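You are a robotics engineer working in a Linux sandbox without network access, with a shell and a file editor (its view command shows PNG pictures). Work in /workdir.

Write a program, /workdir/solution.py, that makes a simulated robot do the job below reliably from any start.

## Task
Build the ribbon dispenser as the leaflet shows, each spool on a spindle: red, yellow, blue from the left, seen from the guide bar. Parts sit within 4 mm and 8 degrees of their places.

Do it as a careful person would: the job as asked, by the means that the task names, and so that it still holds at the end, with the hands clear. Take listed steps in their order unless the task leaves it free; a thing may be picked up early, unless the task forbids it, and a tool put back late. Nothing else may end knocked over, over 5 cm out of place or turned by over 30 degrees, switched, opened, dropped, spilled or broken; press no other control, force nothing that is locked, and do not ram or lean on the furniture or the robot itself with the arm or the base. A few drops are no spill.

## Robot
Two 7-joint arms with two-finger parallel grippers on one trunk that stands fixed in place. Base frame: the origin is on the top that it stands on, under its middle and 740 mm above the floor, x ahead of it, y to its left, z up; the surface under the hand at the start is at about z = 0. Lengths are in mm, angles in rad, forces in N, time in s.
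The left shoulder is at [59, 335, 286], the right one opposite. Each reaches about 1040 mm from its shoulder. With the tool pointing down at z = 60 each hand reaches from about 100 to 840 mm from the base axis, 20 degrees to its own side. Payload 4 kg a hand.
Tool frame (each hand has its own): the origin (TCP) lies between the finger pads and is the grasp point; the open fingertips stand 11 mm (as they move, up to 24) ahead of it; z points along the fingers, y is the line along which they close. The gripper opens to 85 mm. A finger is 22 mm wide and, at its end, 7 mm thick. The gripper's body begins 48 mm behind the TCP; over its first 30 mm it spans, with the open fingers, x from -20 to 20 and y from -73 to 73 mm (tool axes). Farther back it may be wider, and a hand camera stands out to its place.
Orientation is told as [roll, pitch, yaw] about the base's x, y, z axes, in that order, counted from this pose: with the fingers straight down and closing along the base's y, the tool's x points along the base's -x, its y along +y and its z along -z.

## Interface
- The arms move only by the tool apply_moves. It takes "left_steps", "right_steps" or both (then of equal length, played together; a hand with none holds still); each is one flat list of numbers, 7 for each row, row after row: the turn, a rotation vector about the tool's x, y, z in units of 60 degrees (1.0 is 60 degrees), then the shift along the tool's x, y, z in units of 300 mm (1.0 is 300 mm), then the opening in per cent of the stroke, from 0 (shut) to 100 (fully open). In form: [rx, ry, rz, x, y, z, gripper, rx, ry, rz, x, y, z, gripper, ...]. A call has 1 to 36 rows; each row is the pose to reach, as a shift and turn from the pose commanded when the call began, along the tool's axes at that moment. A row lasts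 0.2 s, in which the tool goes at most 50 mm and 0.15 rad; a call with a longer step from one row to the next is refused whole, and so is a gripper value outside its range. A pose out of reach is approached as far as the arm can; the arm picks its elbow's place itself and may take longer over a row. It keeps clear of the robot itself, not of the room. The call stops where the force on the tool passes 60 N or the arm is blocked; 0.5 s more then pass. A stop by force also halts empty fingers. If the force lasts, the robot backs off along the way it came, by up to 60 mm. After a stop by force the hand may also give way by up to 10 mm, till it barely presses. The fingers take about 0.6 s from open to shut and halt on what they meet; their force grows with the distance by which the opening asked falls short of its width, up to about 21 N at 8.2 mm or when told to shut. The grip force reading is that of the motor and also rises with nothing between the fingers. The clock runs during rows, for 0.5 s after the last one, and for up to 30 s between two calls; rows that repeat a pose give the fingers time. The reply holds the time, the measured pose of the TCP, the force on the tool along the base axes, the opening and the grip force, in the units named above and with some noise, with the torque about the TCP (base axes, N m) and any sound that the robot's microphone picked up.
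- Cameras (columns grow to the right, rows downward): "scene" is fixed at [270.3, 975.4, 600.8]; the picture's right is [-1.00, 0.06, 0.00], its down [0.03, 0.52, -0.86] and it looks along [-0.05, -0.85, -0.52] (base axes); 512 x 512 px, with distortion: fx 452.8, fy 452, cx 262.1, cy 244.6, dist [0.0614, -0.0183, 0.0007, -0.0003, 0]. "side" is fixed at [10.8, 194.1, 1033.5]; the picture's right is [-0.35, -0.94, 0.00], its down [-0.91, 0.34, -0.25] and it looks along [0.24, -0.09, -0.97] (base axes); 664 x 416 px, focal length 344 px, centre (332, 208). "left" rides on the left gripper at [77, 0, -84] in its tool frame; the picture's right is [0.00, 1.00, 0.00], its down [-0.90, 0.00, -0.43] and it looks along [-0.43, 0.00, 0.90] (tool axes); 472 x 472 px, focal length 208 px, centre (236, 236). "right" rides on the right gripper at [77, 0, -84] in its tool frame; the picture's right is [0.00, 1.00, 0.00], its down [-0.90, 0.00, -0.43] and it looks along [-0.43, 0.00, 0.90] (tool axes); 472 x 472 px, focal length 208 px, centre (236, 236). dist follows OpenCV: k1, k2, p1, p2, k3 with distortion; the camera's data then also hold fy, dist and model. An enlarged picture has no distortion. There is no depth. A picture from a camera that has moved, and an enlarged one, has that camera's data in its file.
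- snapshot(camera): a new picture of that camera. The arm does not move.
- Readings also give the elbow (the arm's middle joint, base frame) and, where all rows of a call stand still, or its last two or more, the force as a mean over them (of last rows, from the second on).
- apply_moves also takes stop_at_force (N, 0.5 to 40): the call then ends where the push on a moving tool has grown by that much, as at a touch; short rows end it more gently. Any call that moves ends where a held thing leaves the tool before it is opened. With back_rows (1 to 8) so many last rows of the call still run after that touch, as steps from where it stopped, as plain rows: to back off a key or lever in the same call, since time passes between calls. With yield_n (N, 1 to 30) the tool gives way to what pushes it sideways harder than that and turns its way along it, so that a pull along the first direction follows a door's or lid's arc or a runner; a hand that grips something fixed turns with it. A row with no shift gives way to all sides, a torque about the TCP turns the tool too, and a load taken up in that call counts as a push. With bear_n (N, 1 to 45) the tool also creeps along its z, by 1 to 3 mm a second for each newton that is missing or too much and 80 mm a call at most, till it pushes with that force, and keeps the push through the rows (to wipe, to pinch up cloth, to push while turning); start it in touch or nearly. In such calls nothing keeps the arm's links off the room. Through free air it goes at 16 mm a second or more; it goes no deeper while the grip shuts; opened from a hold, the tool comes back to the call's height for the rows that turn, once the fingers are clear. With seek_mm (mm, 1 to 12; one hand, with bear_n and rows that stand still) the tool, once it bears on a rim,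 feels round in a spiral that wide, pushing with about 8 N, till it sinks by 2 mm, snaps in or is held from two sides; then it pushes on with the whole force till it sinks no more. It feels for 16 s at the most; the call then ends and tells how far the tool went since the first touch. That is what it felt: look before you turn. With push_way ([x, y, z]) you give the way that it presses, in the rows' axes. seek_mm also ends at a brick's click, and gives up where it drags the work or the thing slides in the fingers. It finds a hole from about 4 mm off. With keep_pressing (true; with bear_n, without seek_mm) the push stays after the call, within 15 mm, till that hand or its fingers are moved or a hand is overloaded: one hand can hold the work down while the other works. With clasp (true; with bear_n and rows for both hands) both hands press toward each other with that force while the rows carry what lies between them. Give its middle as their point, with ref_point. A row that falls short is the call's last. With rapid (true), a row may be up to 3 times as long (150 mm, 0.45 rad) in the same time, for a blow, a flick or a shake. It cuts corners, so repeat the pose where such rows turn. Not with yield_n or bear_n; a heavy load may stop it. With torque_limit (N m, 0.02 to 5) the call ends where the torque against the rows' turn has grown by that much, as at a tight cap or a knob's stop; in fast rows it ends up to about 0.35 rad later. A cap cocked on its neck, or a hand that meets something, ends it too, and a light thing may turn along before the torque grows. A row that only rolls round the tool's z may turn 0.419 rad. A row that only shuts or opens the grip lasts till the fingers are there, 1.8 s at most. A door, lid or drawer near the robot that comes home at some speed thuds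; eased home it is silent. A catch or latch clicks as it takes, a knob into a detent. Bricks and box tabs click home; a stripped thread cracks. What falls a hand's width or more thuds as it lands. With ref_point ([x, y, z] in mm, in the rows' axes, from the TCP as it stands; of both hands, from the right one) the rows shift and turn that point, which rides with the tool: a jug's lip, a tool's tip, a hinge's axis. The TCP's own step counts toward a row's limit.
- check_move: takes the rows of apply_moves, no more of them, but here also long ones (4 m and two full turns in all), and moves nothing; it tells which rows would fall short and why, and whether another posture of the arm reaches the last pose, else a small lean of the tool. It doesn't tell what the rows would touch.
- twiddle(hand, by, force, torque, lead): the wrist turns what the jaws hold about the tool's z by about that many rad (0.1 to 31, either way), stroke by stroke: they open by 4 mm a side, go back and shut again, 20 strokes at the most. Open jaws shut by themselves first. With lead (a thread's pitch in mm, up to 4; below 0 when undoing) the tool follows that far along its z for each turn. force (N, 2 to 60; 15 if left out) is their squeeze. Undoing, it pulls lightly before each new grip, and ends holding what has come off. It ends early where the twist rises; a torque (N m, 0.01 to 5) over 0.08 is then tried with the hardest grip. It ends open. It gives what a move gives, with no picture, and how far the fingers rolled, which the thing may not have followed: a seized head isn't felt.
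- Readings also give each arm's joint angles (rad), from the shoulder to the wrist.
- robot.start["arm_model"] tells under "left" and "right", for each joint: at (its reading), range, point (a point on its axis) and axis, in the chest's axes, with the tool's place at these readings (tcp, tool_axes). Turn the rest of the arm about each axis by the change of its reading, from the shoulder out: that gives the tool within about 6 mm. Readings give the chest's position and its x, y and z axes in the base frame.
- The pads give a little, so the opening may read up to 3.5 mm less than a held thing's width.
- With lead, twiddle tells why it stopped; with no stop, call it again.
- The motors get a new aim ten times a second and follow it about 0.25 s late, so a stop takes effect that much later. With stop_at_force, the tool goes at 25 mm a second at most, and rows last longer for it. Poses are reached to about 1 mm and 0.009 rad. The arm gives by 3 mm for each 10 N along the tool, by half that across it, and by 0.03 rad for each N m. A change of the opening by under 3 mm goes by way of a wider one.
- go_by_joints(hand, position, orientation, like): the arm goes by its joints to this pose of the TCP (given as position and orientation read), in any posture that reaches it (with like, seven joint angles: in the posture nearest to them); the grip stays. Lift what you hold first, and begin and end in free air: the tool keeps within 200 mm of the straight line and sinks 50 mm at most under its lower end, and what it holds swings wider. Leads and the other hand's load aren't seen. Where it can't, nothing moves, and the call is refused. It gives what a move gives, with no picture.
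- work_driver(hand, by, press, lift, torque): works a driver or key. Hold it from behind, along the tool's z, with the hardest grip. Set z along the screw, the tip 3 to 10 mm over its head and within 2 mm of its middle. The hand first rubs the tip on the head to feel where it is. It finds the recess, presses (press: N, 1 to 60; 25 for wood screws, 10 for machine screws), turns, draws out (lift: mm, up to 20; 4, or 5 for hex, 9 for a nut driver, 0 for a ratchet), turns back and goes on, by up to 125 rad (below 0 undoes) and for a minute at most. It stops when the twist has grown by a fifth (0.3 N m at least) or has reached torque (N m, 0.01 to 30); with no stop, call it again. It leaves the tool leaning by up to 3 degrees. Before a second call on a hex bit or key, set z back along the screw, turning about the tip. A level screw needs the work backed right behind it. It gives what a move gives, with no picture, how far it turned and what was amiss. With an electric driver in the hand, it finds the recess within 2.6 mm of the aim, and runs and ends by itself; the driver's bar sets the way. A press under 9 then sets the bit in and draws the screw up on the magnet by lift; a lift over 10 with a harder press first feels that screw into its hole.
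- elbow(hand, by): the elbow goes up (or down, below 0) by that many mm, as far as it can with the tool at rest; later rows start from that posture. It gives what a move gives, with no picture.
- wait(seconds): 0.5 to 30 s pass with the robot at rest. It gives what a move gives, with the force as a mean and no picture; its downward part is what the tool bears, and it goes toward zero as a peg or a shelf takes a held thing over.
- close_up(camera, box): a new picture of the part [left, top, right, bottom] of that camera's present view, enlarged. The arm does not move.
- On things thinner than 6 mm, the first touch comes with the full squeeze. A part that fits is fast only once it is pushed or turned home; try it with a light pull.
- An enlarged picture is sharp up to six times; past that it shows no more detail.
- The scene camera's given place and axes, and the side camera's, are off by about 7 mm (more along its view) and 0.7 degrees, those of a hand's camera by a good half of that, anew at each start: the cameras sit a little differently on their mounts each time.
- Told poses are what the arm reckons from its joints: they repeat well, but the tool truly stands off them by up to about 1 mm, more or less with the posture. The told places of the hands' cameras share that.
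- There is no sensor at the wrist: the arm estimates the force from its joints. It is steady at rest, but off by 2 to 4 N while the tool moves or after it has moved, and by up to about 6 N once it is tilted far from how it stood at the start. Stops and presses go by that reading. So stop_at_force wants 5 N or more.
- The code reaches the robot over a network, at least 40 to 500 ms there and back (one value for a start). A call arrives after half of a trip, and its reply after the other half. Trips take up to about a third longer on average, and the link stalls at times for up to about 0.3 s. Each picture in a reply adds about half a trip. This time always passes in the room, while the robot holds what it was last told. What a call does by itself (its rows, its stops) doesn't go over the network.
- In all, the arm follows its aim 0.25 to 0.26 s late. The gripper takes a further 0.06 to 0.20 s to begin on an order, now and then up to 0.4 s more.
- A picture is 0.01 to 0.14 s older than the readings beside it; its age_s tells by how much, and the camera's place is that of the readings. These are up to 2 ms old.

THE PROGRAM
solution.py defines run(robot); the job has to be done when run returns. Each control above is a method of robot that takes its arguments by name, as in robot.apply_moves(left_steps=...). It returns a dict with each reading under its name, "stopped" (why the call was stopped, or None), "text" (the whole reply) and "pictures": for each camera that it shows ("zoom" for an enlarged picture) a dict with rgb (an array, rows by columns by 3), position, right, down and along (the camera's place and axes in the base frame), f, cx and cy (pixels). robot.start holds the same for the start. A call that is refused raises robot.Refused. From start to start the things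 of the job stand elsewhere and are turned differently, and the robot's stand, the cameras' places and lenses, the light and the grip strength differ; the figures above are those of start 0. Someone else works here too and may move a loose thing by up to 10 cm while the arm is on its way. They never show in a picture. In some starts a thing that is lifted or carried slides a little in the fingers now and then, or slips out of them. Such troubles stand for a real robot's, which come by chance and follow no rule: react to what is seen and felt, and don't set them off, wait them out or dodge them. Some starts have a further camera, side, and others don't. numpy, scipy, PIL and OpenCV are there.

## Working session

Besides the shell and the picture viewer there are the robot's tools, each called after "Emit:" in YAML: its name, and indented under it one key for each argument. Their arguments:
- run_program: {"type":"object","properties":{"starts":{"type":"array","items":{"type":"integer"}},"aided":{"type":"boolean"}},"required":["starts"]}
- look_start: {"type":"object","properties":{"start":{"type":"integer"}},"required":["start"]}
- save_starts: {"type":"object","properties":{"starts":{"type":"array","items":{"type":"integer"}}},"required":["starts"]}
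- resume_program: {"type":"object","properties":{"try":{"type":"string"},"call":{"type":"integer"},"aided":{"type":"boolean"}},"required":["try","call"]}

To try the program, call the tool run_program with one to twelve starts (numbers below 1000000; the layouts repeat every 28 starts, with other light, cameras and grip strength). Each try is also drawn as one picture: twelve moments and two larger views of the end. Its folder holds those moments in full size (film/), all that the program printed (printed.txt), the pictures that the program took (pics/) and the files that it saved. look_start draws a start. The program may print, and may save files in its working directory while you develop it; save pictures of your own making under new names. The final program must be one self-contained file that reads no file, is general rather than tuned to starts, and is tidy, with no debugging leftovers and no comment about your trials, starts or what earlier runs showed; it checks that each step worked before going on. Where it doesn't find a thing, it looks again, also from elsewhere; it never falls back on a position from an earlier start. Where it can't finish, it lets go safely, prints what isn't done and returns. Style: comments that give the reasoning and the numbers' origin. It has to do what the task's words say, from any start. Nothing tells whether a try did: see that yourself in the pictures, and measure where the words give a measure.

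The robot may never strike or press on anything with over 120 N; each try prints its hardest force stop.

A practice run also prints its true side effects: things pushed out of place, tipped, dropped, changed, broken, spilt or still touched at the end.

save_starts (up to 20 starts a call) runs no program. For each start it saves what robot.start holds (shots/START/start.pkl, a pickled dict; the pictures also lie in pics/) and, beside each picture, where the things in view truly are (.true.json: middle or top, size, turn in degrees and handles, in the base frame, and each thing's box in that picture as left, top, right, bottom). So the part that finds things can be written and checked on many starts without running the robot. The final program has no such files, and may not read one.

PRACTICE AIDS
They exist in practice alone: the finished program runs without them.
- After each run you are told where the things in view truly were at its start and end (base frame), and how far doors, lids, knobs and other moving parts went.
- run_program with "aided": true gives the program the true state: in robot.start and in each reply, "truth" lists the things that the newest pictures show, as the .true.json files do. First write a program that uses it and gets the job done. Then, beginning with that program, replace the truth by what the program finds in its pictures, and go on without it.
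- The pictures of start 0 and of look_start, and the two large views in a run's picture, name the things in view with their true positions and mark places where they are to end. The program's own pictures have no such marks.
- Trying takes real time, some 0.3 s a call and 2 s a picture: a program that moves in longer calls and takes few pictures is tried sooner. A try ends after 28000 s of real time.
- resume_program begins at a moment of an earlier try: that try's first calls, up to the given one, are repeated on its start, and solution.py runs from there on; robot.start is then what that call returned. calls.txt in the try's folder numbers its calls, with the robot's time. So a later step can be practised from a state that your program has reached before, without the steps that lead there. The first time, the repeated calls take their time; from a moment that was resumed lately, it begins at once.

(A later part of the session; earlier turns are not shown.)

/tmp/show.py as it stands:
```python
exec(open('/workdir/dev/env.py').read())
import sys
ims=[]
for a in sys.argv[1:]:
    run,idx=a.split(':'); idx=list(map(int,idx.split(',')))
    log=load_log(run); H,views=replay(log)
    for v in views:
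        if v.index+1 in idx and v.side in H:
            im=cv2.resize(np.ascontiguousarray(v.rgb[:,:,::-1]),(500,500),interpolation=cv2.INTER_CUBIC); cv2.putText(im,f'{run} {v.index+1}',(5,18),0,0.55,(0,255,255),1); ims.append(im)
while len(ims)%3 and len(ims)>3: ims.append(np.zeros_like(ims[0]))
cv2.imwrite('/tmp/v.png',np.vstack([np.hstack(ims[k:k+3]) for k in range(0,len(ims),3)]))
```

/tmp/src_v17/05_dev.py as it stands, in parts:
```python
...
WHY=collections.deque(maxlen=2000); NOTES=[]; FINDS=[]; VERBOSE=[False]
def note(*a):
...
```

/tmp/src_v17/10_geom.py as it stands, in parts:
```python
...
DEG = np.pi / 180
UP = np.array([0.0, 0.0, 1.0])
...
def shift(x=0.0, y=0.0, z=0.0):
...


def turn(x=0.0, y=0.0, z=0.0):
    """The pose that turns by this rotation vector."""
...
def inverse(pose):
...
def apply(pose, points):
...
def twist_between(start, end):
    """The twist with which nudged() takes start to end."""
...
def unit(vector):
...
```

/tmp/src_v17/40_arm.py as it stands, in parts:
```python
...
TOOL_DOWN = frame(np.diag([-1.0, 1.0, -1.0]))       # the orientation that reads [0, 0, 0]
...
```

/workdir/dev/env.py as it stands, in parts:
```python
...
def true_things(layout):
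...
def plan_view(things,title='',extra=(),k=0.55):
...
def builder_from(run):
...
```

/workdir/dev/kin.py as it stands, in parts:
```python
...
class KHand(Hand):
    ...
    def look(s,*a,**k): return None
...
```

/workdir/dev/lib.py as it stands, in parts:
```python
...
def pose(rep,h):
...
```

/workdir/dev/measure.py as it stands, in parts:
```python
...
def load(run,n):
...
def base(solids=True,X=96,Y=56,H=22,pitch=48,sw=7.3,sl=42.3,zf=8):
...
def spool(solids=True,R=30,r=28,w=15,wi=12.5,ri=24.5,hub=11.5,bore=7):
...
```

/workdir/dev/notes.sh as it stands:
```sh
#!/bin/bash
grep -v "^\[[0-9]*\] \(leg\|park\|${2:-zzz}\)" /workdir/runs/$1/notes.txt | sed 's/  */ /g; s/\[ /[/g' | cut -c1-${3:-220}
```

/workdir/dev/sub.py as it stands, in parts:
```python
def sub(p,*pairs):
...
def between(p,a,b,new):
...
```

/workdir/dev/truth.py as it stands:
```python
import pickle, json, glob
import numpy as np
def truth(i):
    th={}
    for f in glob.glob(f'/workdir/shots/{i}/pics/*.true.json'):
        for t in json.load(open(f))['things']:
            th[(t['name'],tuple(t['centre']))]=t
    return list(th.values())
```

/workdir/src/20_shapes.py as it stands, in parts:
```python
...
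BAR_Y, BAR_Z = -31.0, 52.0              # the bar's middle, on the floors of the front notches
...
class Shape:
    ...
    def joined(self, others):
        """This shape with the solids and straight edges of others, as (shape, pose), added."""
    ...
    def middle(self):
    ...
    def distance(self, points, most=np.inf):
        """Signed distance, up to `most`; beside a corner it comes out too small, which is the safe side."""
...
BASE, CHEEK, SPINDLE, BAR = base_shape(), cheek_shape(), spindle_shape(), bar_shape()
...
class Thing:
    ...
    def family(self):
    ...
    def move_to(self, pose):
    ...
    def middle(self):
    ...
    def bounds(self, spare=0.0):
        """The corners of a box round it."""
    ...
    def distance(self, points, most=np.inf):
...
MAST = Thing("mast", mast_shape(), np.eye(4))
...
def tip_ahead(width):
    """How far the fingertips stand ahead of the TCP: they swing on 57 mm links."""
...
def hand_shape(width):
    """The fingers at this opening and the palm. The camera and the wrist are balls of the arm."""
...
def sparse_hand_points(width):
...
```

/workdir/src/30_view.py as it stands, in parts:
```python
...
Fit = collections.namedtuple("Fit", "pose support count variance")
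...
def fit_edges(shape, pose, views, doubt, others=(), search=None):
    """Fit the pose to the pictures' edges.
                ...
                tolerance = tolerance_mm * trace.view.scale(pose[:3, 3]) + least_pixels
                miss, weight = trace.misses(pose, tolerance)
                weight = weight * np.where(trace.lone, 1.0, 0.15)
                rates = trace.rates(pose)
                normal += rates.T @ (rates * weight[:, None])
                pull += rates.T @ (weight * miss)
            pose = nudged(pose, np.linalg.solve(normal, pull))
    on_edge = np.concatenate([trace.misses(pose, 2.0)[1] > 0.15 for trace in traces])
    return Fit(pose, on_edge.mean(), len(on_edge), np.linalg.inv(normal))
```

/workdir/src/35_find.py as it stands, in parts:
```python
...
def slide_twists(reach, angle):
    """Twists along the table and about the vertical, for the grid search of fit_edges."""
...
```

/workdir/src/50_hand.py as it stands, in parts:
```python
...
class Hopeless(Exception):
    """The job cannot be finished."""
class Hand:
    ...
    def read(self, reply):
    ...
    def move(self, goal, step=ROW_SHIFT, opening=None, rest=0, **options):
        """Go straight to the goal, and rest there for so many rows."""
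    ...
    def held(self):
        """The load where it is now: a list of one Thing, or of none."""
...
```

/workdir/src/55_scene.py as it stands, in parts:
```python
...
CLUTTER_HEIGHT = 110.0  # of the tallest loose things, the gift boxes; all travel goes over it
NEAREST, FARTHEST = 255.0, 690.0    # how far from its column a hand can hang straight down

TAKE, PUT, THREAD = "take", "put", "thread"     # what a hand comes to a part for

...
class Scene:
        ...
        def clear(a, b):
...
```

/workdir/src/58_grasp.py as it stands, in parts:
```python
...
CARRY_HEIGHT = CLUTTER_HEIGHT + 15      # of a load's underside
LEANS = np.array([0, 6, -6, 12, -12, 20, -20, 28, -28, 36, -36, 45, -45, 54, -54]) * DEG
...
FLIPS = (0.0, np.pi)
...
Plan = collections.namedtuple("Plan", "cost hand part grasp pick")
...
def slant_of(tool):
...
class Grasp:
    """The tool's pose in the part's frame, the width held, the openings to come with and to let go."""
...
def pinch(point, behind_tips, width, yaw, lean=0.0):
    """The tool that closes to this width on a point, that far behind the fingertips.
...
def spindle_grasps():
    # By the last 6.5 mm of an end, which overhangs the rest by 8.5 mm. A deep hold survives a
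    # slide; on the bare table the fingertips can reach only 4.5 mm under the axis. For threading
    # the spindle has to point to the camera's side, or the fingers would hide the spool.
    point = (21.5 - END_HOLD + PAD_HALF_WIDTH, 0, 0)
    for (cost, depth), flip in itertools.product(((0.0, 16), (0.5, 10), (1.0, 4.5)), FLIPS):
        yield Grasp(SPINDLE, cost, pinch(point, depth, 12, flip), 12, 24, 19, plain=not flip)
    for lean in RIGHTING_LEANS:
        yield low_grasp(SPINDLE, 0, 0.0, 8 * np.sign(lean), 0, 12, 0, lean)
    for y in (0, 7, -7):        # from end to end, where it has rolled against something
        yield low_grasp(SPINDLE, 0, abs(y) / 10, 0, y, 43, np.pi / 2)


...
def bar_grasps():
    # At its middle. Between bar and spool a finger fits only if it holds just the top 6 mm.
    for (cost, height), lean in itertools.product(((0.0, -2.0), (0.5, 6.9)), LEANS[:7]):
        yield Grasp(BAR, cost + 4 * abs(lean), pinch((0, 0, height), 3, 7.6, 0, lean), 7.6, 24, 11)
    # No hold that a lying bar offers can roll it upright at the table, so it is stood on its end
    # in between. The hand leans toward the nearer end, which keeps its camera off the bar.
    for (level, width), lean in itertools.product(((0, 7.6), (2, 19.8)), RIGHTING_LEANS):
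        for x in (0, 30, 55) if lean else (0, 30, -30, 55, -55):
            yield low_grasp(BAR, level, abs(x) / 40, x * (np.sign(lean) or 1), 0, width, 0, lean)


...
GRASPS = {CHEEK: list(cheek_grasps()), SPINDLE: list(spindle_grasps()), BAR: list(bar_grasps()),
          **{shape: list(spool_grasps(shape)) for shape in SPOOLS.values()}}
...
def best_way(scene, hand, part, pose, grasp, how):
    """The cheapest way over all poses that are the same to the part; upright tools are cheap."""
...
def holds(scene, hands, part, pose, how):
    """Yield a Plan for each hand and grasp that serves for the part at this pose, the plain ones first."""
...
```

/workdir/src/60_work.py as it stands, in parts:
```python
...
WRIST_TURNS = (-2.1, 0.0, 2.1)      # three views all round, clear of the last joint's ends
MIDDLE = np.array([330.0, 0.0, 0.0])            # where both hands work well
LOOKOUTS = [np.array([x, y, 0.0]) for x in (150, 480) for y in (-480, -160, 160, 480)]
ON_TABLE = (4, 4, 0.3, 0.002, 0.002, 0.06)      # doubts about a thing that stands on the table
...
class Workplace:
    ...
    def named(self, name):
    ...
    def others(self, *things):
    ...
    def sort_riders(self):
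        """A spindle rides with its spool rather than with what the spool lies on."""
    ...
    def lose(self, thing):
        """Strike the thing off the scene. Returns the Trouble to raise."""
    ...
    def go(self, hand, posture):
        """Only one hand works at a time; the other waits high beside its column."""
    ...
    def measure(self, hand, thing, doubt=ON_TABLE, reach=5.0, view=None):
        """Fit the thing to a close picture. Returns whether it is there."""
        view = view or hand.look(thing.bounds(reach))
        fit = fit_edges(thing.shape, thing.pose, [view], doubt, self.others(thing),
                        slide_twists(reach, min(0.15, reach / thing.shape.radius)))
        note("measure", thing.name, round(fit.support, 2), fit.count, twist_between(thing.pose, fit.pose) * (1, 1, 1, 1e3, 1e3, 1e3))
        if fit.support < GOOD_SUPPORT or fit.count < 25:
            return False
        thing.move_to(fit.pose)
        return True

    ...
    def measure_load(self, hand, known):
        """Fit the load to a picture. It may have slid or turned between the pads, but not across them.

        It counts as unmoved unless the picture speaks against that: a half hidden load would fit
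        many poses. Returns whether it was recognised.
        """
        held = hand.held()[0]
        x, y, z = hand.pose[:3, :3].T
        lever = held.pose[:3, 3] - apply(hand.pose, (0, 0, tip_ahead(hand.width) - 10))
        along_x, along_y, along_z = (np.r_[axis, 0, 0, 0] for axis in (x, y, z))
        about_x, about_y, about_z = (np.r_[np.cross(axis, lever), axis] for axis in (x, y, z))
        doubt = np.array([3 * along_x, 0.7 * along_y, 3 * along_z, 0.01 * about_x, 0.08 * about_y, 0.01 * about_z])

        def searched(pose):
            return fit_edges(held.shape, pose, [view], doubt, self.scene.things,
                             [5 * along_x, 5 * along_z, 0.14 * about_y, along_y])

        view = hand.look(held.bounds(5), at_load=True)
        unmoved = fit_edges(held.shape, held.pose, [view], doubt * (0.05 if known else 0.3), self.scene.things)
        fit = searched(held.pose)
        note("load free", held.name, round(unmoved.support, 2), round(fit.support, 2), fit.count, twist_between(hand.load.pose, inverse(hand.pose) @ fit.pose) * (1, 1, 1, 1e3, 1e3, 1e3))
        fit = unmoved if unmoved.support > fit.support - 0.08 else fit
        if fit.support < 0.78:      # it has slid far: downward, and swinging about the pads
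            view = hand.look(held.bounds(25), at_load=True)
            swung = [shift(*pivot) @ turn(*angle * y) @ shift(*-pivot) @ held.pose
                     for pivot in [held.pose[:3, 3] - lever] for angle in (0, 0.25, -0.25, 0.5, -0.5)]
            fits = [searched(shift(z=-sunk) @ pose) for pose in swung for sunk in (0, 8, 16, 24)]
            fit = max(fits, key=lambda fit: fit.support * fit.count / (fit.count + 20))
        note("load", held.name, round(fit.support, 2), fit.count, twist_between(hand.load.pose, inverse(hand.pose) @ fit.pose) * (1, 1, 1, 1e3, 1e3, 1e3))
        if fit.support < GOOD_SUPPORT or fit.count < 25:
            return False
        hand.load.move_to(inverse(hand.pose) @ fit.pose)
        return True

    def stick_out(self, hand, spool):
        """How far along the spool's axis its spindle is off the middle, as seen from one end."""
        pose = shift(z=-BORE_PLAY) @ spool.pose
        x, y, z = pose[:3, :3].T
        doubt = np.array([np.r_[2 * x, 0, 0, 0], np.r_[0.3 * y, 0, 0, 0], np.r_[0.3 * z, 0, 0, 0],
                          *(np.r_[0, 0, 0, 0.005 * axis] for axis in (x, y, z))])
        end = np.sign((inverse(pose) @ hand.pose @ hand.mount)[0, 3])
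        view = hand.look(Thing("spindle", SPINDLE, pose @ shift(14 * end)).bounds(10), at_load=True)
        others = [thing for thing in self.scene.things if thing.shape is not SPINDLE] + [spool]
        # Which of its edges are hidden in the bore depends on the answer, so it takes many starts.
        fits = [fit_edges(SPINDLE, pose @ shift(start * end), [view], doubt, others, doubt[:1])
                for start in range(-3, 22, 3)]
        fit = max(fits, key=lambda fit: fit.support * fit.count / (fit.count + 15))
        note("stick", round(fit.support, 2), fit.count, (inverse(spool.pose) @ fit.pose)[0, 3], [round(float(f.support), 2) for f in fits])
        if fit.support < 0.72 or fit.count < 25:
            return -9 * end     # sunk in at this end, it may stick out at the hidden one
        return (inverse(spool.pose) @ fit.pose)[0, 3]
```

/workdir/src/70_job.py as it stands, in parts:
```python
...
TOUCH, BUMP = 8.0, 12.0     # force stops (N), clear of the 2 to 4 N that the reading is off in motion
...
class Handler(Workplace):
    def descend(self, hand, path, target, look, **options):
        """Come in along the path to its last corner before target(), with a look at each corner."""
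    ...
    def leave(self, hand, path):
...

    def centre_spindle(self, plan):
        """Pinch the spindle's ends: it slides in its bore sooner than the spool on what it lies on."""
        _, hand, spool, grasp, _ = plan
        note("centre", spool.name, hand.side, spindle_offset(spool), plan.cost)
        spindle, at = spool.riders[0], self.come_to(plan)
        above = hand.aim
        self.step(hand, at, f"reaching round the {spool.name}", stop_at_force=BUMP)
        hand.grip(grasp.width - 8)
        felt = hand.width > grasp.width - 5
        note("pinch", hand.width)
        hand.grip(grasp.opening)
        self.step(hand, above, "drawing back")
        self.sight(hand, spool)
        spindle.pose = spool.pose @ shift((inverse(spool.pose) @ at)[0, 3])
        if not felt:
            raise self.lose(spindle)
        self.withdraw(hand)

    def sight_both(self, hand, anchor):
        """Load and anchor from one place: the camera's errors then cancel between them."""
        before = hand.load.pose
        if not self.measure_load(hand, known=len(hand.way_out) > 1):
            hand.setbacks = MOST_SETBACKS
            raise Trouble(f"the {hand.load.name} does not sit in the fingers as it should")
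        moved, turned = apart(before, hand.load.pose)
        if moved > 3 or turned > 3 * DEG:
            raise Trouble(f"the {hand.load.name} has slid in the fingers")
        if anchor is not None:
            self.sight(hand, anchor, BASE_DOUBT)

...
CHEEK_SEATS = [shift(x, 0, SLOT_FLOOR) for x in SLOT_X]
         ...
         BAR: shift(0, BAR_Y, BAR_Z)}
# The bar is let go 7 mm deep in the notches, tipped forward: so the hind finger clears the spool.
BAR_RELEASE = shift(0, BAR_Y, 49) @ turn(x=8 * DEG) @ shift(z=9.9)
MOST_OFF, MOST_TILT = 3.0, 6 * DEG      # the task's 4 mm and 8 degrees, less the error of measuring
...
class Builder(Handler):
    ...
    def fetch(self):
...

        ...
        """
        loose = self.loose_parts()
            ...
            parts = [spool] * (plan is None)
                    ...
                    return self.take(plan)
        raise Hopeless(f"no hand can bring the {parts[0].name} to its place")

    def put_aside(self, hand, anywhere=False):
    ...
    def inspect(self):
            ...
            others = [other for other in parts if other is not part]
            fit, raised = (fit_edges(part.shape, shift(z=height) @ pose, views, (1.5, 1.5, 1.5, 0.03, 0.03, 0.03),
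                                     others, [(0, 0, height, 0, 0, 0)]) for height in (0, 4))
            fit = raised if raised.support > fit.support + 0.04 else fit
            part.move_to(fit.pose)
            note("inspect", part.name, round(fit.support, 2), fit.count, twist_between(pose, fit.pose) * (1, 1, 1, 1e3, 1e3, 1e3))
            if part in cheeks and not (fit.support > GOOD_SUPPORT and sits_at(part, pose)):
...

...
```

```bash
cd /workdir; cat > /tmp/t3.py <<'E'
exec(open('/workdir/dev/env.py').read())
b=builder_from('018_start18'); b.upper_parts=[b.named(n)[0] for n in ('red spool','yellow spool','blue spool','bar')]
b.base.shape=BASE.joined([(CHEEK,s) for s in CHEEK_SEATS]); b.free_slots=[]; b.sort_riders()
bar=b.named('bar')[0]; print(inverse(b.base.pose)@bar.pose)
for g in GRASPS[BAR]:
  for h in b.hands:
    WHY.clear(); w=best_way(b.scene,h,bar,bar.pose,g,TAKE)
    if h.side=='right' and (len(WHY) or w): print(h.side,g.plain,g.level,g.width,g.tool[:3,3],g.tool[:3,2],bool(w),[x for x in WHY if x.startswith('fi')][:2])
E
python3 /tmp/t3.py | cut -c1-200; python3 /tmp/show.py 018_start18:413,416,419
```

```text
[[ -1.    -0.04   0.05  -2.65]
 [  0.06  -0.84   0.54 -26.2 ]
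 [  0.02   0.54   0.84  65.84]
 [  0.     0.     0.     1.  ]]
right True 0 7.6 [ 0.    0.   20.06] [ 0.  0. -1.] False ['fingers 15.4 14.1 2.4 -12.8 -12.3', 'fingers 15.4 12.9 2.4 -12.8 -12.3']
right True 0 7.6 [ 2.31  0.   19.94] [-0.1   0.   -0.99] False ['fingers 14.1 13.7 2.4 -12.5 -11.8']
right True 0 7.6 [-2.31  0.   19.94] [ 0.1   0.   -0.99] False ['fingers 14.1 12.4 2.4 -12.5 -11.8']
right True 0 7.6 [ 4.59  0.   19.58] [-0.21  0.   -0.98] False ['fingers 13.4 13.9 2.4 -13.0 -12.6']
right True 0 7.6 [-4.59  0.   19.58] [ 0.21  0.   -0.98] False ['fingers 13.4 12.4 2.4 -13.0 -12.6']
right True 0 7.6 [ 7.54  0.   18.73] [-0.34  0.   -0.94] False ['fingers 13.4 14.1 2.4 -13.0 -12.9']
right True 0 7.6 [-7.54  0.   18.73] [ 0.34  0.   -0.94] False ['fingers 13.4 12.5 2.4 -13.0 -12.9']
right True 0 7.6 [ 0.    0.   28.96] [ 0.  0. -1.] False ['fingers 20.0 20.0 2.4 -13.0 -12.4', 'fingers 20.0 19.6 2.4 -13.0 -12.4']
right True 0 7.6 [ 2.31  0.   28.84] [-0.1   0.   -0.99] False ['fingers 20.0 20.0 2.4 -13.0 -12.3', 'fingers 20.0 18.7 2.4 -13.0 -12.8']
right True 0 7.6 [-2.31  0.   28.84] [ 0.1   0.   -0.99] False ['fingers 20.0 19.0 2.4 -13.0 -12.3']
right True 0 7.6 [ 4.59  0.   28.48] [-0.21  0.   -0.98] False ['fingers 20.0 19.7 2.4 -13.0 -12.6']
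right True 0 7.6 [-4.59  0.   28.48] [ 0.21  0.   -0.98] False ['fingers 20.0 18.2 2.4 -13.0 -12.6']
right True 0 7.6 [ 7.54  0.   27.63] [-0.34  0.   -0.94] False ['fingers 18.8 18.8 2.4 -12.9 -12.4']
right True 0 7.6 [-7.54  0.   27.63] [ 0.34  0.   -0.94] False ['fingers 18.8 17.1 2.4 -12.9 -12.4']
right False 0 7.6 [ 9.94  0.   16.6 ] [-0.71  0.   -0.71] False []
right False 0 7.6 [39.94  0.   16.6 ] [-0.71  0.   -0.71] False []
right False 0 7.6 [64.94  0.   16.6 ] [-0.71  0.   -0.71] False []
right False 0 7.6 [-9.94  0.   16.6 ] [ 0.71  0.   -0.71] False ['fingers 13.5 11.5 2.4 -12.3 -12.2']
right False 0 7.6 [-39.94   0.    16.6 ] [ 0.71  0.   -0.71] False ['fingers 13.4 11.1 2.4 -13.0 -12.6']
right False 0 7.6 [-64.94   0.    16.6 ] [ 0.71  0.   -0.71] False []
right False 0 7.6 [ 5.83  0.   17.84] [-0.59  0.   -0.81] False ['fingers 13.1 13.0 2.4 -12.9 -12.8']
right False 0 7.6 [35.83  0.   17.84] [-0.59  0.   -0.81] False ['fingers 13.3 12.9 2.4 -13.0 -12.9']
right False 0 7.6 [60.83  0.   17.84] [-0.59  0.   -0.81] False []
right False 0 7.6 [-5.83  0.   17.84] [ 0.59  0.   -0.81] False ['fingers 13.1 11.6 2.4 -12.9 -12.8']
right False 0 7.6 [-35.83   0.    17.84] [ 0.59  0.   -0.81] False ['fingers 13.3 11.2 2.4 -13.0 -12.9']
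right False 0 7.6 [-60.83   0.    17.84] [ 0.59  0.   -0.81] False ['fingers 13.9 11.1 2.4 -12.9 -13.0']
right False 0 7.6 [13.81  0.   14.73] [-0.81  0.   -0.59] False []
right False 0 7.6 [43.81  0.   14.73] [-0.81  0.   -0.59] False []
right False 0 7.6 [68.81  0.   14.73] [-0.81  0.   -0.59] False []
right False 0 7.6 [-13.81   0.    14.73] [ 0.81  0.   -0.59] False []
right False 0 7.6 [-43.81   0.    14.73] [ 0.81  0.   -0.59] False []
right False 0 7.6 [-68.81   0.    14.73] [ 0.81  0.   -0.59] False []
right False 0 7.6 [ 0.    0.   16.16] [ 0.  0. -1.] False ['fingers 15.0 12.9 2.4 -13.0 -12.8', 'fingers 15.0 12.1 2.4 -13.0 -12.8']
right False 0 7.6 [30.    0.   16.16] [ 0.  0. -1.] False ['fingers 14.9 12.8 2.4 -10.2 -10.4', 'fingers 15.2 12.7 2.4 -10.4 -10.7']
right False 0 7.6 [-30.     0.    16.16] [ 0.  0. -1.] False ['fingers 15.2 13.1 2.4 -10.4 -10.7', 'fingers 14.9 11.6 2.4 -10.2 -10.4']
right False 0 7.6 [55.    0.   16.16] [ 0.  0. -1.] False ['fingers 14.7 12.7 2.4 -13.0 -13.0', 'fingers 15.3 13.2 2.4 -12.9 -12.7']
right False 0 7.6 [-55.     0.    16.16] [ 0.  0. -1.] False ['fingers 15.3 13.2 2.4 -12.9 -12.7', 'fingers 14.7 11.4 2.4 -13.0 -13.0']
right False 2 19.8 [ 0.   17.06  0.  ] [ 0. -1. -0.] False []
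right False 2 19.8 [30.   17.06  0.  ] [ 0. -1. -0.] False []
right False 2 19.8 [-30.    17.06   0.  ] [ 0. -1. -0.] False []
right False 2 19.8 [55.   17.06  0.  ] [ 0. -1. -0.] False []
right False 2 19.8 [-55.    17.06   0.  ] [ 0. -1. -0.] False []
```

View /tmp/v.png

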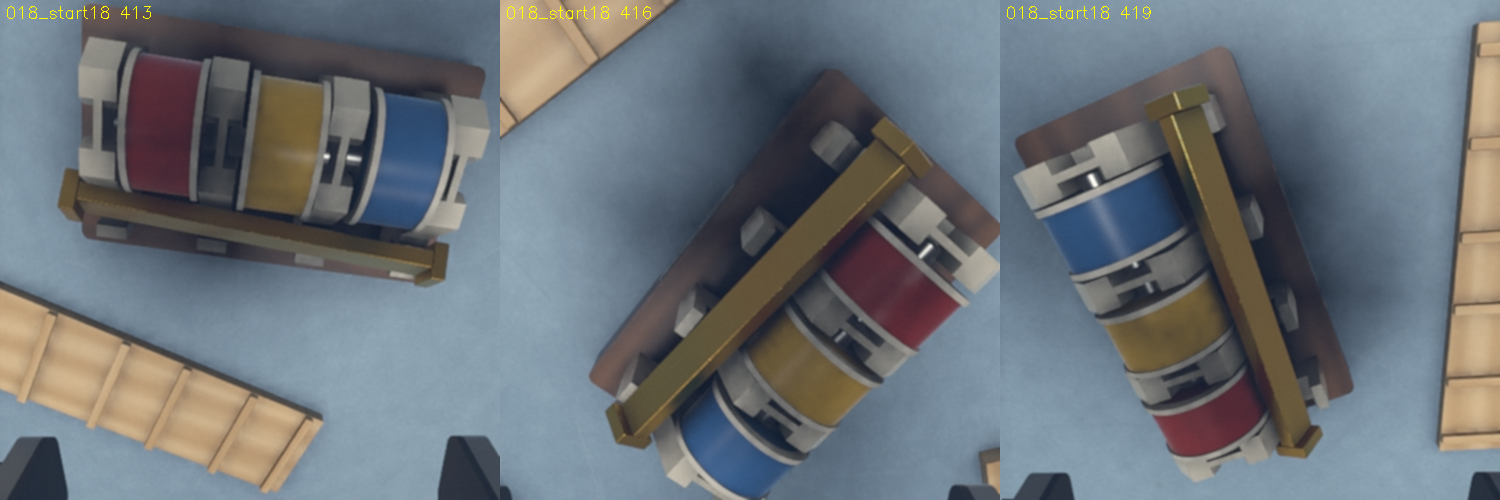

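```bash
cd /workdir; cat /tmp/harvest.log; ls /tmp/harvest | wc -l; cat dev/chaos.py; python3 - <<'E'
exec(open('/workdir/dev/env.py').read())
for s,gs in GRASPS.items():
    print(s.colour,collections.Counter((g.plain,g.level) for g in gs))
E
```

```text
5
# practice only: open the fingers at random moments to get fallen parts
import time as _t, pickle as _p
_rng=np.random.default_rng(int(_t.time()*1000)%2**31); _SNAP=[]; _DROPS=[0]
P_DROP,MOST_DROPS=0.45,6
_follow,_swing,_take,_verify=Hand.follow,Hand.swing,Handler.take,Workplace.verify
Hand.doom=None
def _chaos(hand):
    if hand.load is None or hand.doom is None: return None
    hand.doom-=1
    if hand.doom>=0: return None
    hand.doom=None; _DROPS[0]+=1
    a=hand.aim; held=hand.held()[0]; low=apply(held.pose,held.shape.corners)[:,2].min()
    tw=np.r_[_rng.normal(0,8,2),15,_rng.uniform(-0.2,0.2,3)]*(low>100 and np.hypot(*a[:2,3])>200)
    note('CHAOS',held.name,held.middle,tw)
    _follow(hand,[nudged(a,tw*k/3) for k in (1,2,3)])
    _follow(hand,[nudged(a,tw*k/3) for k in (3,2,1,0,0)],hand.width+10)
    return _follow(hand,[a]*3,0)
def _f(hand,poses,opening=None,**o): return _chaos(hand) or _follow(hand,poses,opening,**o)
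def _s(hand,posture): return _chaos(hand) or _swing(hand,posture)
def _tk(self,plan):
    plan.hand.doom=int(_rng.integers(1,5)) if _rng.random()<P_DROP and _DROPS[0]<MOST_DROPS else None
    return _take(self,plan)
def _v(self,thing,pose):
    before=[(t.name,t.pose,t.shape.pieces if t.name=='base' else None) for t in self.scene.things]
    r=_verify(self,thing,pose)
    _SNAP.append(dict(index=len(_REC[0].log),things=before,name=thing.name,pose=pose,ok=r,after=thing.pose)); _p.dump(_SNAP,open('snaps.pkl','wb'))
    return r
Hand.follow,Hand.swing,Handler.take,Workplace.verify=_f,_s,_tk,_v
_MOST[0]=1300
white Counter({(True, 0): 90, (False, 2): 16, (False, 1): 16, (False, 3): 4, (False, 4): 4})
steel Counter({(False, 0): 11, (True, 0): 3, (False, None): 2})
brass Counter({(False, 0): 23, (False, 1): 18, (True, 0): 14, (False, 2): 5})
red Counter({(True, 0): 10, (False, 0): 7, (False, 1): 1})
yellow Counter({(True, 0): 10, (False, 0): 7, (False, 1): 1})
blue Counter({(True, 0): 10, (False, 0): 7, (False, 1): 1})
```

```bash
cd /workdir; cp -r src /tmp/src_v18; cat > /tmp/e1.py <<'E'
exec(open('/workdir/dev/sub.py').read())
sub('30_view.py',
('''    return Fit(pose, on_edge.mean(), len(on_edge), np.linalg.inv(normal))
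''','''    return Fit(pose, on_edge.mean(), len(on_edge), np.linalg.inv(normal))


def merit(fit):
    """The support of a few edge points says little."""
    return fit.support * fit.count / (fit.count + 20)


def fit_closely(shape, pose, views, doubt, others, search):
    """As fit_edges, but also from the pose as it is, and from beside the result.

    The search may take one edge of a cap or a flange for the other, a few mm along the part.
    """
    fits = [fit_edges(shape, pose, views, doubt, others, twists) for twists in (search, None)]
    best = max(fits, key=merit)
    beside = max((fit_edges(shape, best.pose @ shift(x), views, doubt, others) for x in (-6, -3, 3, 6)), key=merit)
    return beside if merit(beside) > merit(best) + 0.02 else best
'''))
sub('60_work.py',
('''        fit = fit_edges(thing.shape, thing.pose, [view], doubt, self.others(thing),
                        slide_twists(reach, min(0.15, reach / thing.shape.radius)))''',
'''        fit = fit_closely(thing.shape, thing.pose, [view], doubt, self.others(thing),
                          slide_twists(reach, min(0.15, reach / thing.shape.radius)))'''))
E
cat dev/sub.py; python3 /tmp/e1.py; cat /tmp/harvest.log; ls /tmp/harvest
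```

```text
def sub(p,*pairs):
    p='/workdir/src/'+p if '/' not in p else p
    s=open(p).read()
    for a,b in pairs:
        assert s.count(a)==1,(p,a,s.count(a))
        s=s.replace(a,b)
    open(p,'w').write(s)
def between(p,a,b,new):
    p='/workdir/src/'+p if '/' not in p else p
    s=open(p).read(); assert s.count(a)==1,(p,a,s.count(a)); i=s.index(a); j=s.index(b,i) if b else len(s)
    open(p,'w').write(s[:i]+new+s[j:])
016_start0.pkl
016_start13.pkl
016_start7.pkl
017_start1.pkl
017_start12.pkl
```

```bash
cd /workdir; cat > /tmp/e2.py <<'E'
exec(open('/workdir/dev/sub.py').read())
sub('55_scene.py',
('''NEAREST, FARTHEST = 255.0, 690.0    # how far from its column a hand can hang straight down
''','''NEAREST, FARTHEST = 255.0, 690.0    # how far from its column a hand can hang straight down
MIDDLE = np.array([330.0, 0.0, 0.0])        # where both hands work well
'''))
sub('60_work.py',
('''MIDDLE = np.array([330.0, 0.0, 0.0])            # where both hands work well
''',''),
('''        view = hand.look(held.bounds(5), at_load=True)
        unmoved = fit_edges(held.shape, held.pose, [view], doubt * (0.05 if known else 0.3), self.scene.things)
        fit = searched(held.pose)
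        note("load free", held.name, round(unmoved.support, 2), round(fit.support, 2), fit.count, twist_between(hand.load.pose, inverse(hand.pose) @ fit.pose) * (1, 1, 1, 1e3, 1e3, 1e3))
        fit = unmoved if unmoved.support > fit.support - 0.08 else fit
        if fit.support < 0.78:      # it has slid far: downward, and swinging about the pads
            view = hand.look(held.bounds(25), at_load=True)
            swung = [shift(*pivot) @ turn(*angle * y) @ shift(*-pivot) @ held.pose
                     for pivot in [held.pose[:3, 3] - lever] for angle in (0, 0.25, -0.25, 0.5, -0.5)]
            fits = [searched(shift(z=-sunk) @ pose) for pose in swung for sunk in (0, 8, 16, 24)]
            fit = max(fits, key=lambda fit: fit.support * fit.count / (fit.count + 20))
''','''        fit = best_of([held.pose], 5)
        if fit.support < 0.78:      # it has slid far: downward, and swinging about the pads
            swung = [shift(*pivot) @ turn(*angle * y) @ shift(*-pivot) @ held.pose for angle in (0, 0.25, -0.25, 0.5, -0.5)]
            fit = best_of([shift(z=-sunk) @ pose for pose in swung for sunk in (0, 8, 16, 24)], 25)
'''),
('''        lever = held.pose[:3, 3] - apply(hand.pose, (0, 0, tip_ahead(hand.width) - 10))
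''','''        pivot = apply(hand.pose, (0, 0, tip_ahead(hand.width) - 10))
        lever = held.pose[:3, 3] - pivot
'''),
('''        def searched(pose):
            return fit_edges(held.shape, pose, [view], doubt, self.scene.things,
                             [5 * along_x, 5 * along_z, 0.14 * about_y, along_y])
''','''        def best_of(poses, reach):
            views, things = [hand.look(held.bounds(reach), at_load=True)], self.scene.things
            search = [5 * along_x, 5 * along_z, 0.14 * about_y, along_y]
            unmoved = fit_edges(held.shape, held.pose, views, doubt * (0.05 if known else 0.3), things)
            fits = [fit_edges(held.shape, pose, views, doubt, things, search) for pose in poses]
            moved = fit_closely(held.shape, max(fits, key=merit).pose, views, doubt, things, None)
            note("load free", held.name, round(unmoved.support, 2), round(moved.support, 2), moved.count, twist_between(hand.load.pose, inverse(hand.pose) @ moved.pose) * (1, 1, 1, 1e3, 1e3, 1e3))
            return unmoved if merit(unmoved) > merit(moved) - 0.07 else moved
'''),
('''        fit = max(fits, key=lambda fit: fit.support * fit.count / (fit.count + 15))
''','''        fit = max(fits, key=merit)
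'''))
between('70_job.py','''            fit, raised = (fit_edges(''','''            part.move_to(fit.pose)
            note("inspect"''','''            # Its seat is the likeliest; but it may stand higher, or with an end up on a cheek (14 mm).
            starts = [shift(z=height) @ pose @ turn(y=rise / 84) for height, rise in ((0, 0), (5, 0), (7, 7), (7, -7))]
            fit, *raised = [fit_edges(part.shape, start, views, (1.5, 1.5, 1.5, 0.03, 0.03, 0.03), others,
                                      np.diag([2, 2, 3, 0, 0, 0])[:3] if start is not starts[0] else None) for start in starts]
            note("inspect starts", [round(float(f.support), 2) for f in [fit, *raised]])
            fit = max([fit, *raised], key=lambda other: other.support + 0.04 * (other is fit))
''')
sub('70_job.py',
('''        before = hand.load.pose
        if not self.measure_load(hand, known=len(hand.way_out) > 1):
''','''        before, again = hand.load.pose, len(hand.way_out) > 1
        hidden = again and hand.load.shape is SPINDLE       # its tip, by then, is behind the spool
        if not (hidden or self.measure_load(hand, known=again)):
'''),
('''# The bar is let go 7 mm deep in the notches, tipped forward: so the hind finger clears the spool.
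BAR_RELEASE = shift(0, BAR_Y, 49) @ turn(x=8 * DEG) @ shift(z=9.9)''',
'''# The bar is let go 6 mm deep in the notches, tipped forward: so the hind finger clears the spool.
BAR_RELEASE = shift(0, BAR_Y, 50) @ turn(x=10 * DEG) @ shift(z=9.9)'''),
('''    def centre_spindle(self, plan):''','''    def shove(self, plan):
        """Push a part that no hold can get at. Where it comes to rest has to be seen."""
        _, hand, part, _, way = plan
        push, *retreat = way.loaded
        note("shove", part.name, hand.side, part.middle, push, slant_of(way.at) / DEG, way.at[:3, 3])
        self.go(hand, way.empty_posture)
        self.descend(hand, [np.zeros(3), *way.empty], lambda: way.at, lambda: None, opening=0)
        why = hand.move(shift(*push) @ way.at, step=5, stop_at_force=BUMP)
        note("shoved", why, hand.force)
        part.move_to(shift(*hand.pose[:3, 3] - way.at[:3, 3]) @ part.pose)
        self.lose(part)
        self.leave(hand, [corner - push for corner in retreat])

    def centre_spindle(self, plan):'''),
('''        raise Hopeless(f"no hand can bring the {parts[0].name} to its place")
''','''        for part in parts:
            if plan := shove_plan(self.scene, self.hands, part, self.troubles):
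                return self.shove(plan)
        raise Hopeless(f"no hand can bring the {parts[0].name} to its place")
'''))
sub('58_grasp.py',
('''    for (cost, depth), flip in itertools.product(((0.0, 16), (0.5, 10), (1.0, 4.5)), FLIPS):
        yield Grasp(SPINDLE, cost, pinch(point, depth, 12, flip), 12, 24, 19, plain=not flip)
''','''    for cost, depth, flip in ((0.0, 16, 0), (0.5, 10, 0), (1.0, 4.5, 0), (1.0, 4.5, np.pi)):
        yield Grasp(SPINDLE, cost, pinch(point, depth, 12, flip), 12, 24, 19, plain=not flip)
'''),
('''    # At its middle. Between bar and spool a finger fits only if it holds just the top 6 mm.
    for (cost, height), lean in itertools.product(((0.0, -2.0), (0.5, 6.9)), LEANS[:7]):
        yield Grasp(BAR, cost + 4 * abs(lean), pinch((0, 0, height), 3, 7.6, 0, lean), 7.6, 24, 11)
''','''    # At its middle. Between bar and spool a finger fits only if it holds no more than the top 11 mm.
    for (cost, depth), lean in itertools.product(((0.0, 15), (0.3, 11), (1.5, 6)), LEANS[:7]):
        yield Grasp(BAR, cost + 4 * abs(lean), pinch((0, 0, 12.9 - depth), 3, 7.6, 0, lean), 7.6, 24, 11)
'''))
open('/workdir/src/58_grasp.py','a').write('''

def shoving_tools(part, along):
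    """Poses of the shut hand just behind the part; those upright and behind its middle come first."""
    corners = apply(part.pose, part.shape.corners)
    ends = corners[np.argsort(corners @ np.cross(UP, along))[[0, -1]]]
    aims = [part.middle, *(part.middle + share * (end - part.middle) for share in (0.5, 1.05) for end in ends)]
    facing, backs = np.arctan2(along[1], along[0]), np.arange(0, 150, 3)
    tilts = [(0, 0), *((slant * DEG * x, slant * DEG * y) for slant in (25, 50) for x, y in ((1, 0), (-1, 0), (0, 1), (0, -1)))]
    for aim, tilt, yaw in itertools.product(aims, tilts, np.arange(4) * np.pi / 2):
        tool = turn(z=facing) @ turn(*tilt) @ turn(z=yaw) @ TOOL_DOWN @ shift(z=-tip_ahead(0))
        points = apply(tool, sparse_hand_points(0))
        lift = max(aim[2] - 10, corners[:, 2].min() + 2) - apply(tool, hand_shape(0).corners)[:, 2].min()
        track = (aim[0], aim[1], lift) - backs[:, None] * along
        touching = np.flatnonzero(part.distance(points + track[:, None], 9).min(1) < 8)
        if len(touching):
            yield shift(*track[touching[-1]]) @ tool


def shove_plan(scene, hands, part, attempt):
    """A plan to push the part toward open ground within easy reach, or None."""
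    body, own = apply(part.pose, part.shape.sparse_filling), part.family()
    lying, columns = body - body[:, 2].min() * UP, np.vstack([hand.arm.column for hand in hands])

    def gaps(points):
        return np.array([thing.distance(points, 1).min() for thing in [MAST, *scene.things] if thing not in own])

    def worth(push):
        room = scene.gaps(lying + push, np.full(1, 40.0), columns, own, -np.inf).min()
        return room - 0.3 * np.linalg.norm(part.middle + push - MIDDLE) - 0.1 * np.linalg.norm(push)

    pushes = [apply(turn(z=angle), (length, 0, 0)) for angle in np.arange(16) * np.pi / 8 + attempt
              for length in (40, 70, 110)]
    pushes = [push for push in pushes if worth(push) > worth(0 * UP) and np.all(
        gaps(body + np.linspace(0 * push, push, 20)[:, None]) > np.minimum(gaps(body), 0) - 2)]
    for push in sorted(pushes, key=worth, reverse=True):
        for at, hand in itertools.product(shoving_tools(part, unit(push)), sorted(hands, key=Hand.parked)):
            grasp = Grasp(part.shape, 0.0, inverse(part.pose) @ at, 0, 0, 0)
            back, top = push - 6 * unit(push), CARRY_HEIGHT * UP
            if way := scene.way(hand, part, grasp, TAKE, at, [top], [push, back, back + top]):
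                return Plan(way.cost, hand, part, grasp, way)
    return None
''')
E
python3 /tmp/e2.py; cat > /tmp/t4.py <<'E'
exec(open('/workdir/dev/env.py').read())
def setup(run):
    b=builder_from(run); b.upper_parts=[b.named(n)[0] for n in ('red spool','yellow spool','blue spool','bar')]
    n=4-len(b.named('cheek'))
    return b
for run,name,filled in (('018_start18','bar',4),('018_start10','cheek',None),('018_start8','spindle',4)):
    b=setup(run); b.scene.clutter=CLUTTER_HEIGHT
    if filled: b.base.shape=BASE.joined([(CHEEK,s) for s in CHEEK_SEATS]); b.free_slots=[]
    b.sort_riders()
    part=min(b.named(name),key=lambda t:t.middle[0]); t=time.time()
    print(run,part.middle,'holds',[(p.hand.side,p.grasp.level,round(p.cost,1)) for p in itertools.islice(holds(b.scene,b.hands,part,part.pose,TAKE),4)],time.time()-t); t=time.time()
    p=shove_plan(b.scene,b.hands,part,0)
    print(p and (p.hand.side,p.way.at[:3,3],slant_of(p.way.at)/DEG,p.way.loaded[0],apply(inverse(b.base.pose),p.way.at[:3,3]),b.base.pose[:3,:3].T@p.way.loaded[0]),time.time()-t)
E
OMP_NUM_THREADS=1 python3 /tmp/t4.py
```

```text
018_start18 [267.75  61.79  65.87] holds [] 7.075299263000488Traceback (most recent call last):
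  File "/tmp/t4.py", line 13, in <module>
    print(p and (p.hand.side,p.way.at[:3,3],slant_of(p.way.at)/DEG,p.way.loaded[0],apply(inverse(b.base.pose),p.way.at[:3,3]),b.base.pose[:3,:3].T@p.way.loaded[0]),time.time()-t)
                             ^^^^^
AttributeError: 'Plan' object has no attribute 'way'
```

```bash
cd /workdir; sed -i 's/p\.way/p.pick/g' /tmp/t4.py; OMP_NUM_THREADS=1 python3 /tmp/t4.py; ls /tmp/harvest | wc -l
```

```text
018_start18 [267.75  61.79  65.87] holds [] 7.085162401199341
('left', array([373.44,  82.11,  78.68]), np.float64(0.0), array([-49.5,  49.5,   0. ]), array([-107.05,   -0.21,   79.03]), array([ 24.14, -65.71,   0.16])) 12.104281187057495
018_start10 [   2.3  -105.51    8.31] holds [] 1.3186185359954834
('left', array([ -44.19, -105.51,   28.66]), np.float64(25.000000000000004), array([110.,   0.,   0.]), array([177.19, 309.94,  29.27]), array([-108.36,  -18.93,    0.1 ])) 0.606541633605957
018_start8 [ 258.24 -119.52    5.78] holds [] 9.236045360565186
None 272.3976912498474
7
```

```bash
cd /workdir; bash dev/notes.sh 018_start8 'leg\|find\|review' 330 | sed -n '/^\[18[0-9]\] take spindle/,$p' | head -30; cat > /tmp/t5.py <<'E'
exec(open('/workdir/dev/env.py').read())
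b=builder_from('018_start8')
for t in b.scene.things: print(t.name,t.middle)
cv2.imwrite('/tmp/v2.png',plan_view(b.scene.things+[t for t in true_things(8) if t.shape.colour=='other']))
E
python3 /tmp/t5.py
```

```text
[187] take spindle left 0.31 0.16 0.
[191] measure spindle 0.75 234 [-1.52 -1.23 -0. -0.03 -0.08 -0.6 ]
[193] measure spindle 0.87 305 [-0.35 0.07 0.62 -0.86 -2.36 -1.03]
[195] width 11.5 [-0.07 0.17 -0.36 0. 0. -0. ]
[197] TROUBLE drawing back: the spindle has left the fingers
[206] locate spindle [((0.98, 0.72, 80), [241.0, -118.0, 21.0]), ((0.98, 0.72, 80), [241.0, -118.0, 21.0]), ((0.98, 0.72, 80), [241.0, -118.0, 21.0]), ((0.98, 0.72, 80), [241.0, -118.0, 21.0])]
[215] verify spindle 0.38 374 [245.82 -117.15 21.19] [4.48 0.9 -0.3 0.77 -0.09 -30.96]
[215] anyhow [0.46 0.51 0.42 0.44 0.43 0.46 0.44 0.6 ] 469
[215] verify free 0.46 469 [261.34 -115.91 20.53] [0.01 -0.06 1. ]
[224] verify spindle 0.18 577 [135.91 -179.57 131.41] [-3.53 3.01 0.22 0.01 0.03 37.29]
[224] anyhow [0.56 0.47 0.74 0.47 0.47 0.59 0.4 0.48] 93
[224] verify free 0.56 93 [145.2 -182.76 9.12] [-0.12 0.2 0.97]
[230] locate spindle [((0.86, 0.64, 285), [249.0, -118.0, 22.0]), ((0.86, 0.64, 285), [249.0, -118.0, 22.0]), ((0.86, 0.64, 285), [249.0, -118.0, 22.0]), ((0.86, 0.64, 285), [249.0, -118.0, 22.0])]
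[236] locate spindle [((0.77, 0.77, 305), [260.0, -119.0, 6.0]), ((0.77, 0.76, 280), [260.0, -119.0, 6.0]), ((0.87, 0.65, 356), [244.0, -114.0, 22.0]), ((0.87, 0.65, 356), [244.0, -114.0, 22.0])]
[245] verify spindle 0.69 271 [258.24 -119.52 5.78] [-1.49 -0.63 -0.38 0.06 0.23 -30.79]
[245] anyhow [0.52 0.64 0.46 0.44 0.73 0.57 0.63 0.44] 490
[245] verify free 0.73 199 [265.2 -121.1 5.98] [-0.02 1. 0.08]
[245] take spindle left 0.01 0.16 0.
[248] measure spindle 0.77 235 [-1.36 -1.58 -0.06 -0.09 -0.23 -2.03]
[250] measure spindle 0.9 310 [-0.18 0.37 0.5 -0.46 -1.26 -0.33]
[252] width 11.5 [0.63 0.46 0.08 0. 0. 0. ]
[257] load free spindle 0.93 0.93 216 [-0.98 0.79 0.08 1.09 -5.14 -3.27]
[257] load spindle 0.93 217 [-0.96 0.75 0.02 0.94 -5.31 -0.35]
[258] measure yellow spool 0.92 912 [0.04 -1.4 -0.18 3.93 -6.92 -15.2 ]
[260] load free spindle 0.94 0.92 142 [-0.31 0.02 0.47 0.06 -11.77 -0.99]
[260] load spindle 0.94 142 [-0.08 0. 0.12 0.01 -3.93 -0.04]
[261] measure yellow spool 0.87 514 [-0.08 -0.02 -0.17 -0.89 1.55 0.68]
[264] measure yellow spool 0.94 628 [0.06 0.4 0.16 -0.92 1.59 1.7 ]
[264] thread 31.14 0.25 [31.14 0.43 -0.24] [-1.47 -2.01 1.48]
[266] measure yellow spool 0.94 603 [-0.07 -0.02 -0.27 -1.34 2.35 -0.42]
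base [333.17  63.96  10.84]
leaflet [ 459.02 -317.06  134.17]
blue spool [563.64 107.87  38.51]
spool rest [606.16  33.8    8.2 ]
spindle rest [ 156.46 -137.1     9.64]
bar [ 325.09 -134.49    9.41]
red spool [338.65  14.96  67.5 ]
spindle [338.56  15.21  67.5 ]
spindle [ 258.24 -119.52    5.78]
yellow spool [321.76  59.89  67.32]
spindle [321.62  60.27  67.32]
```

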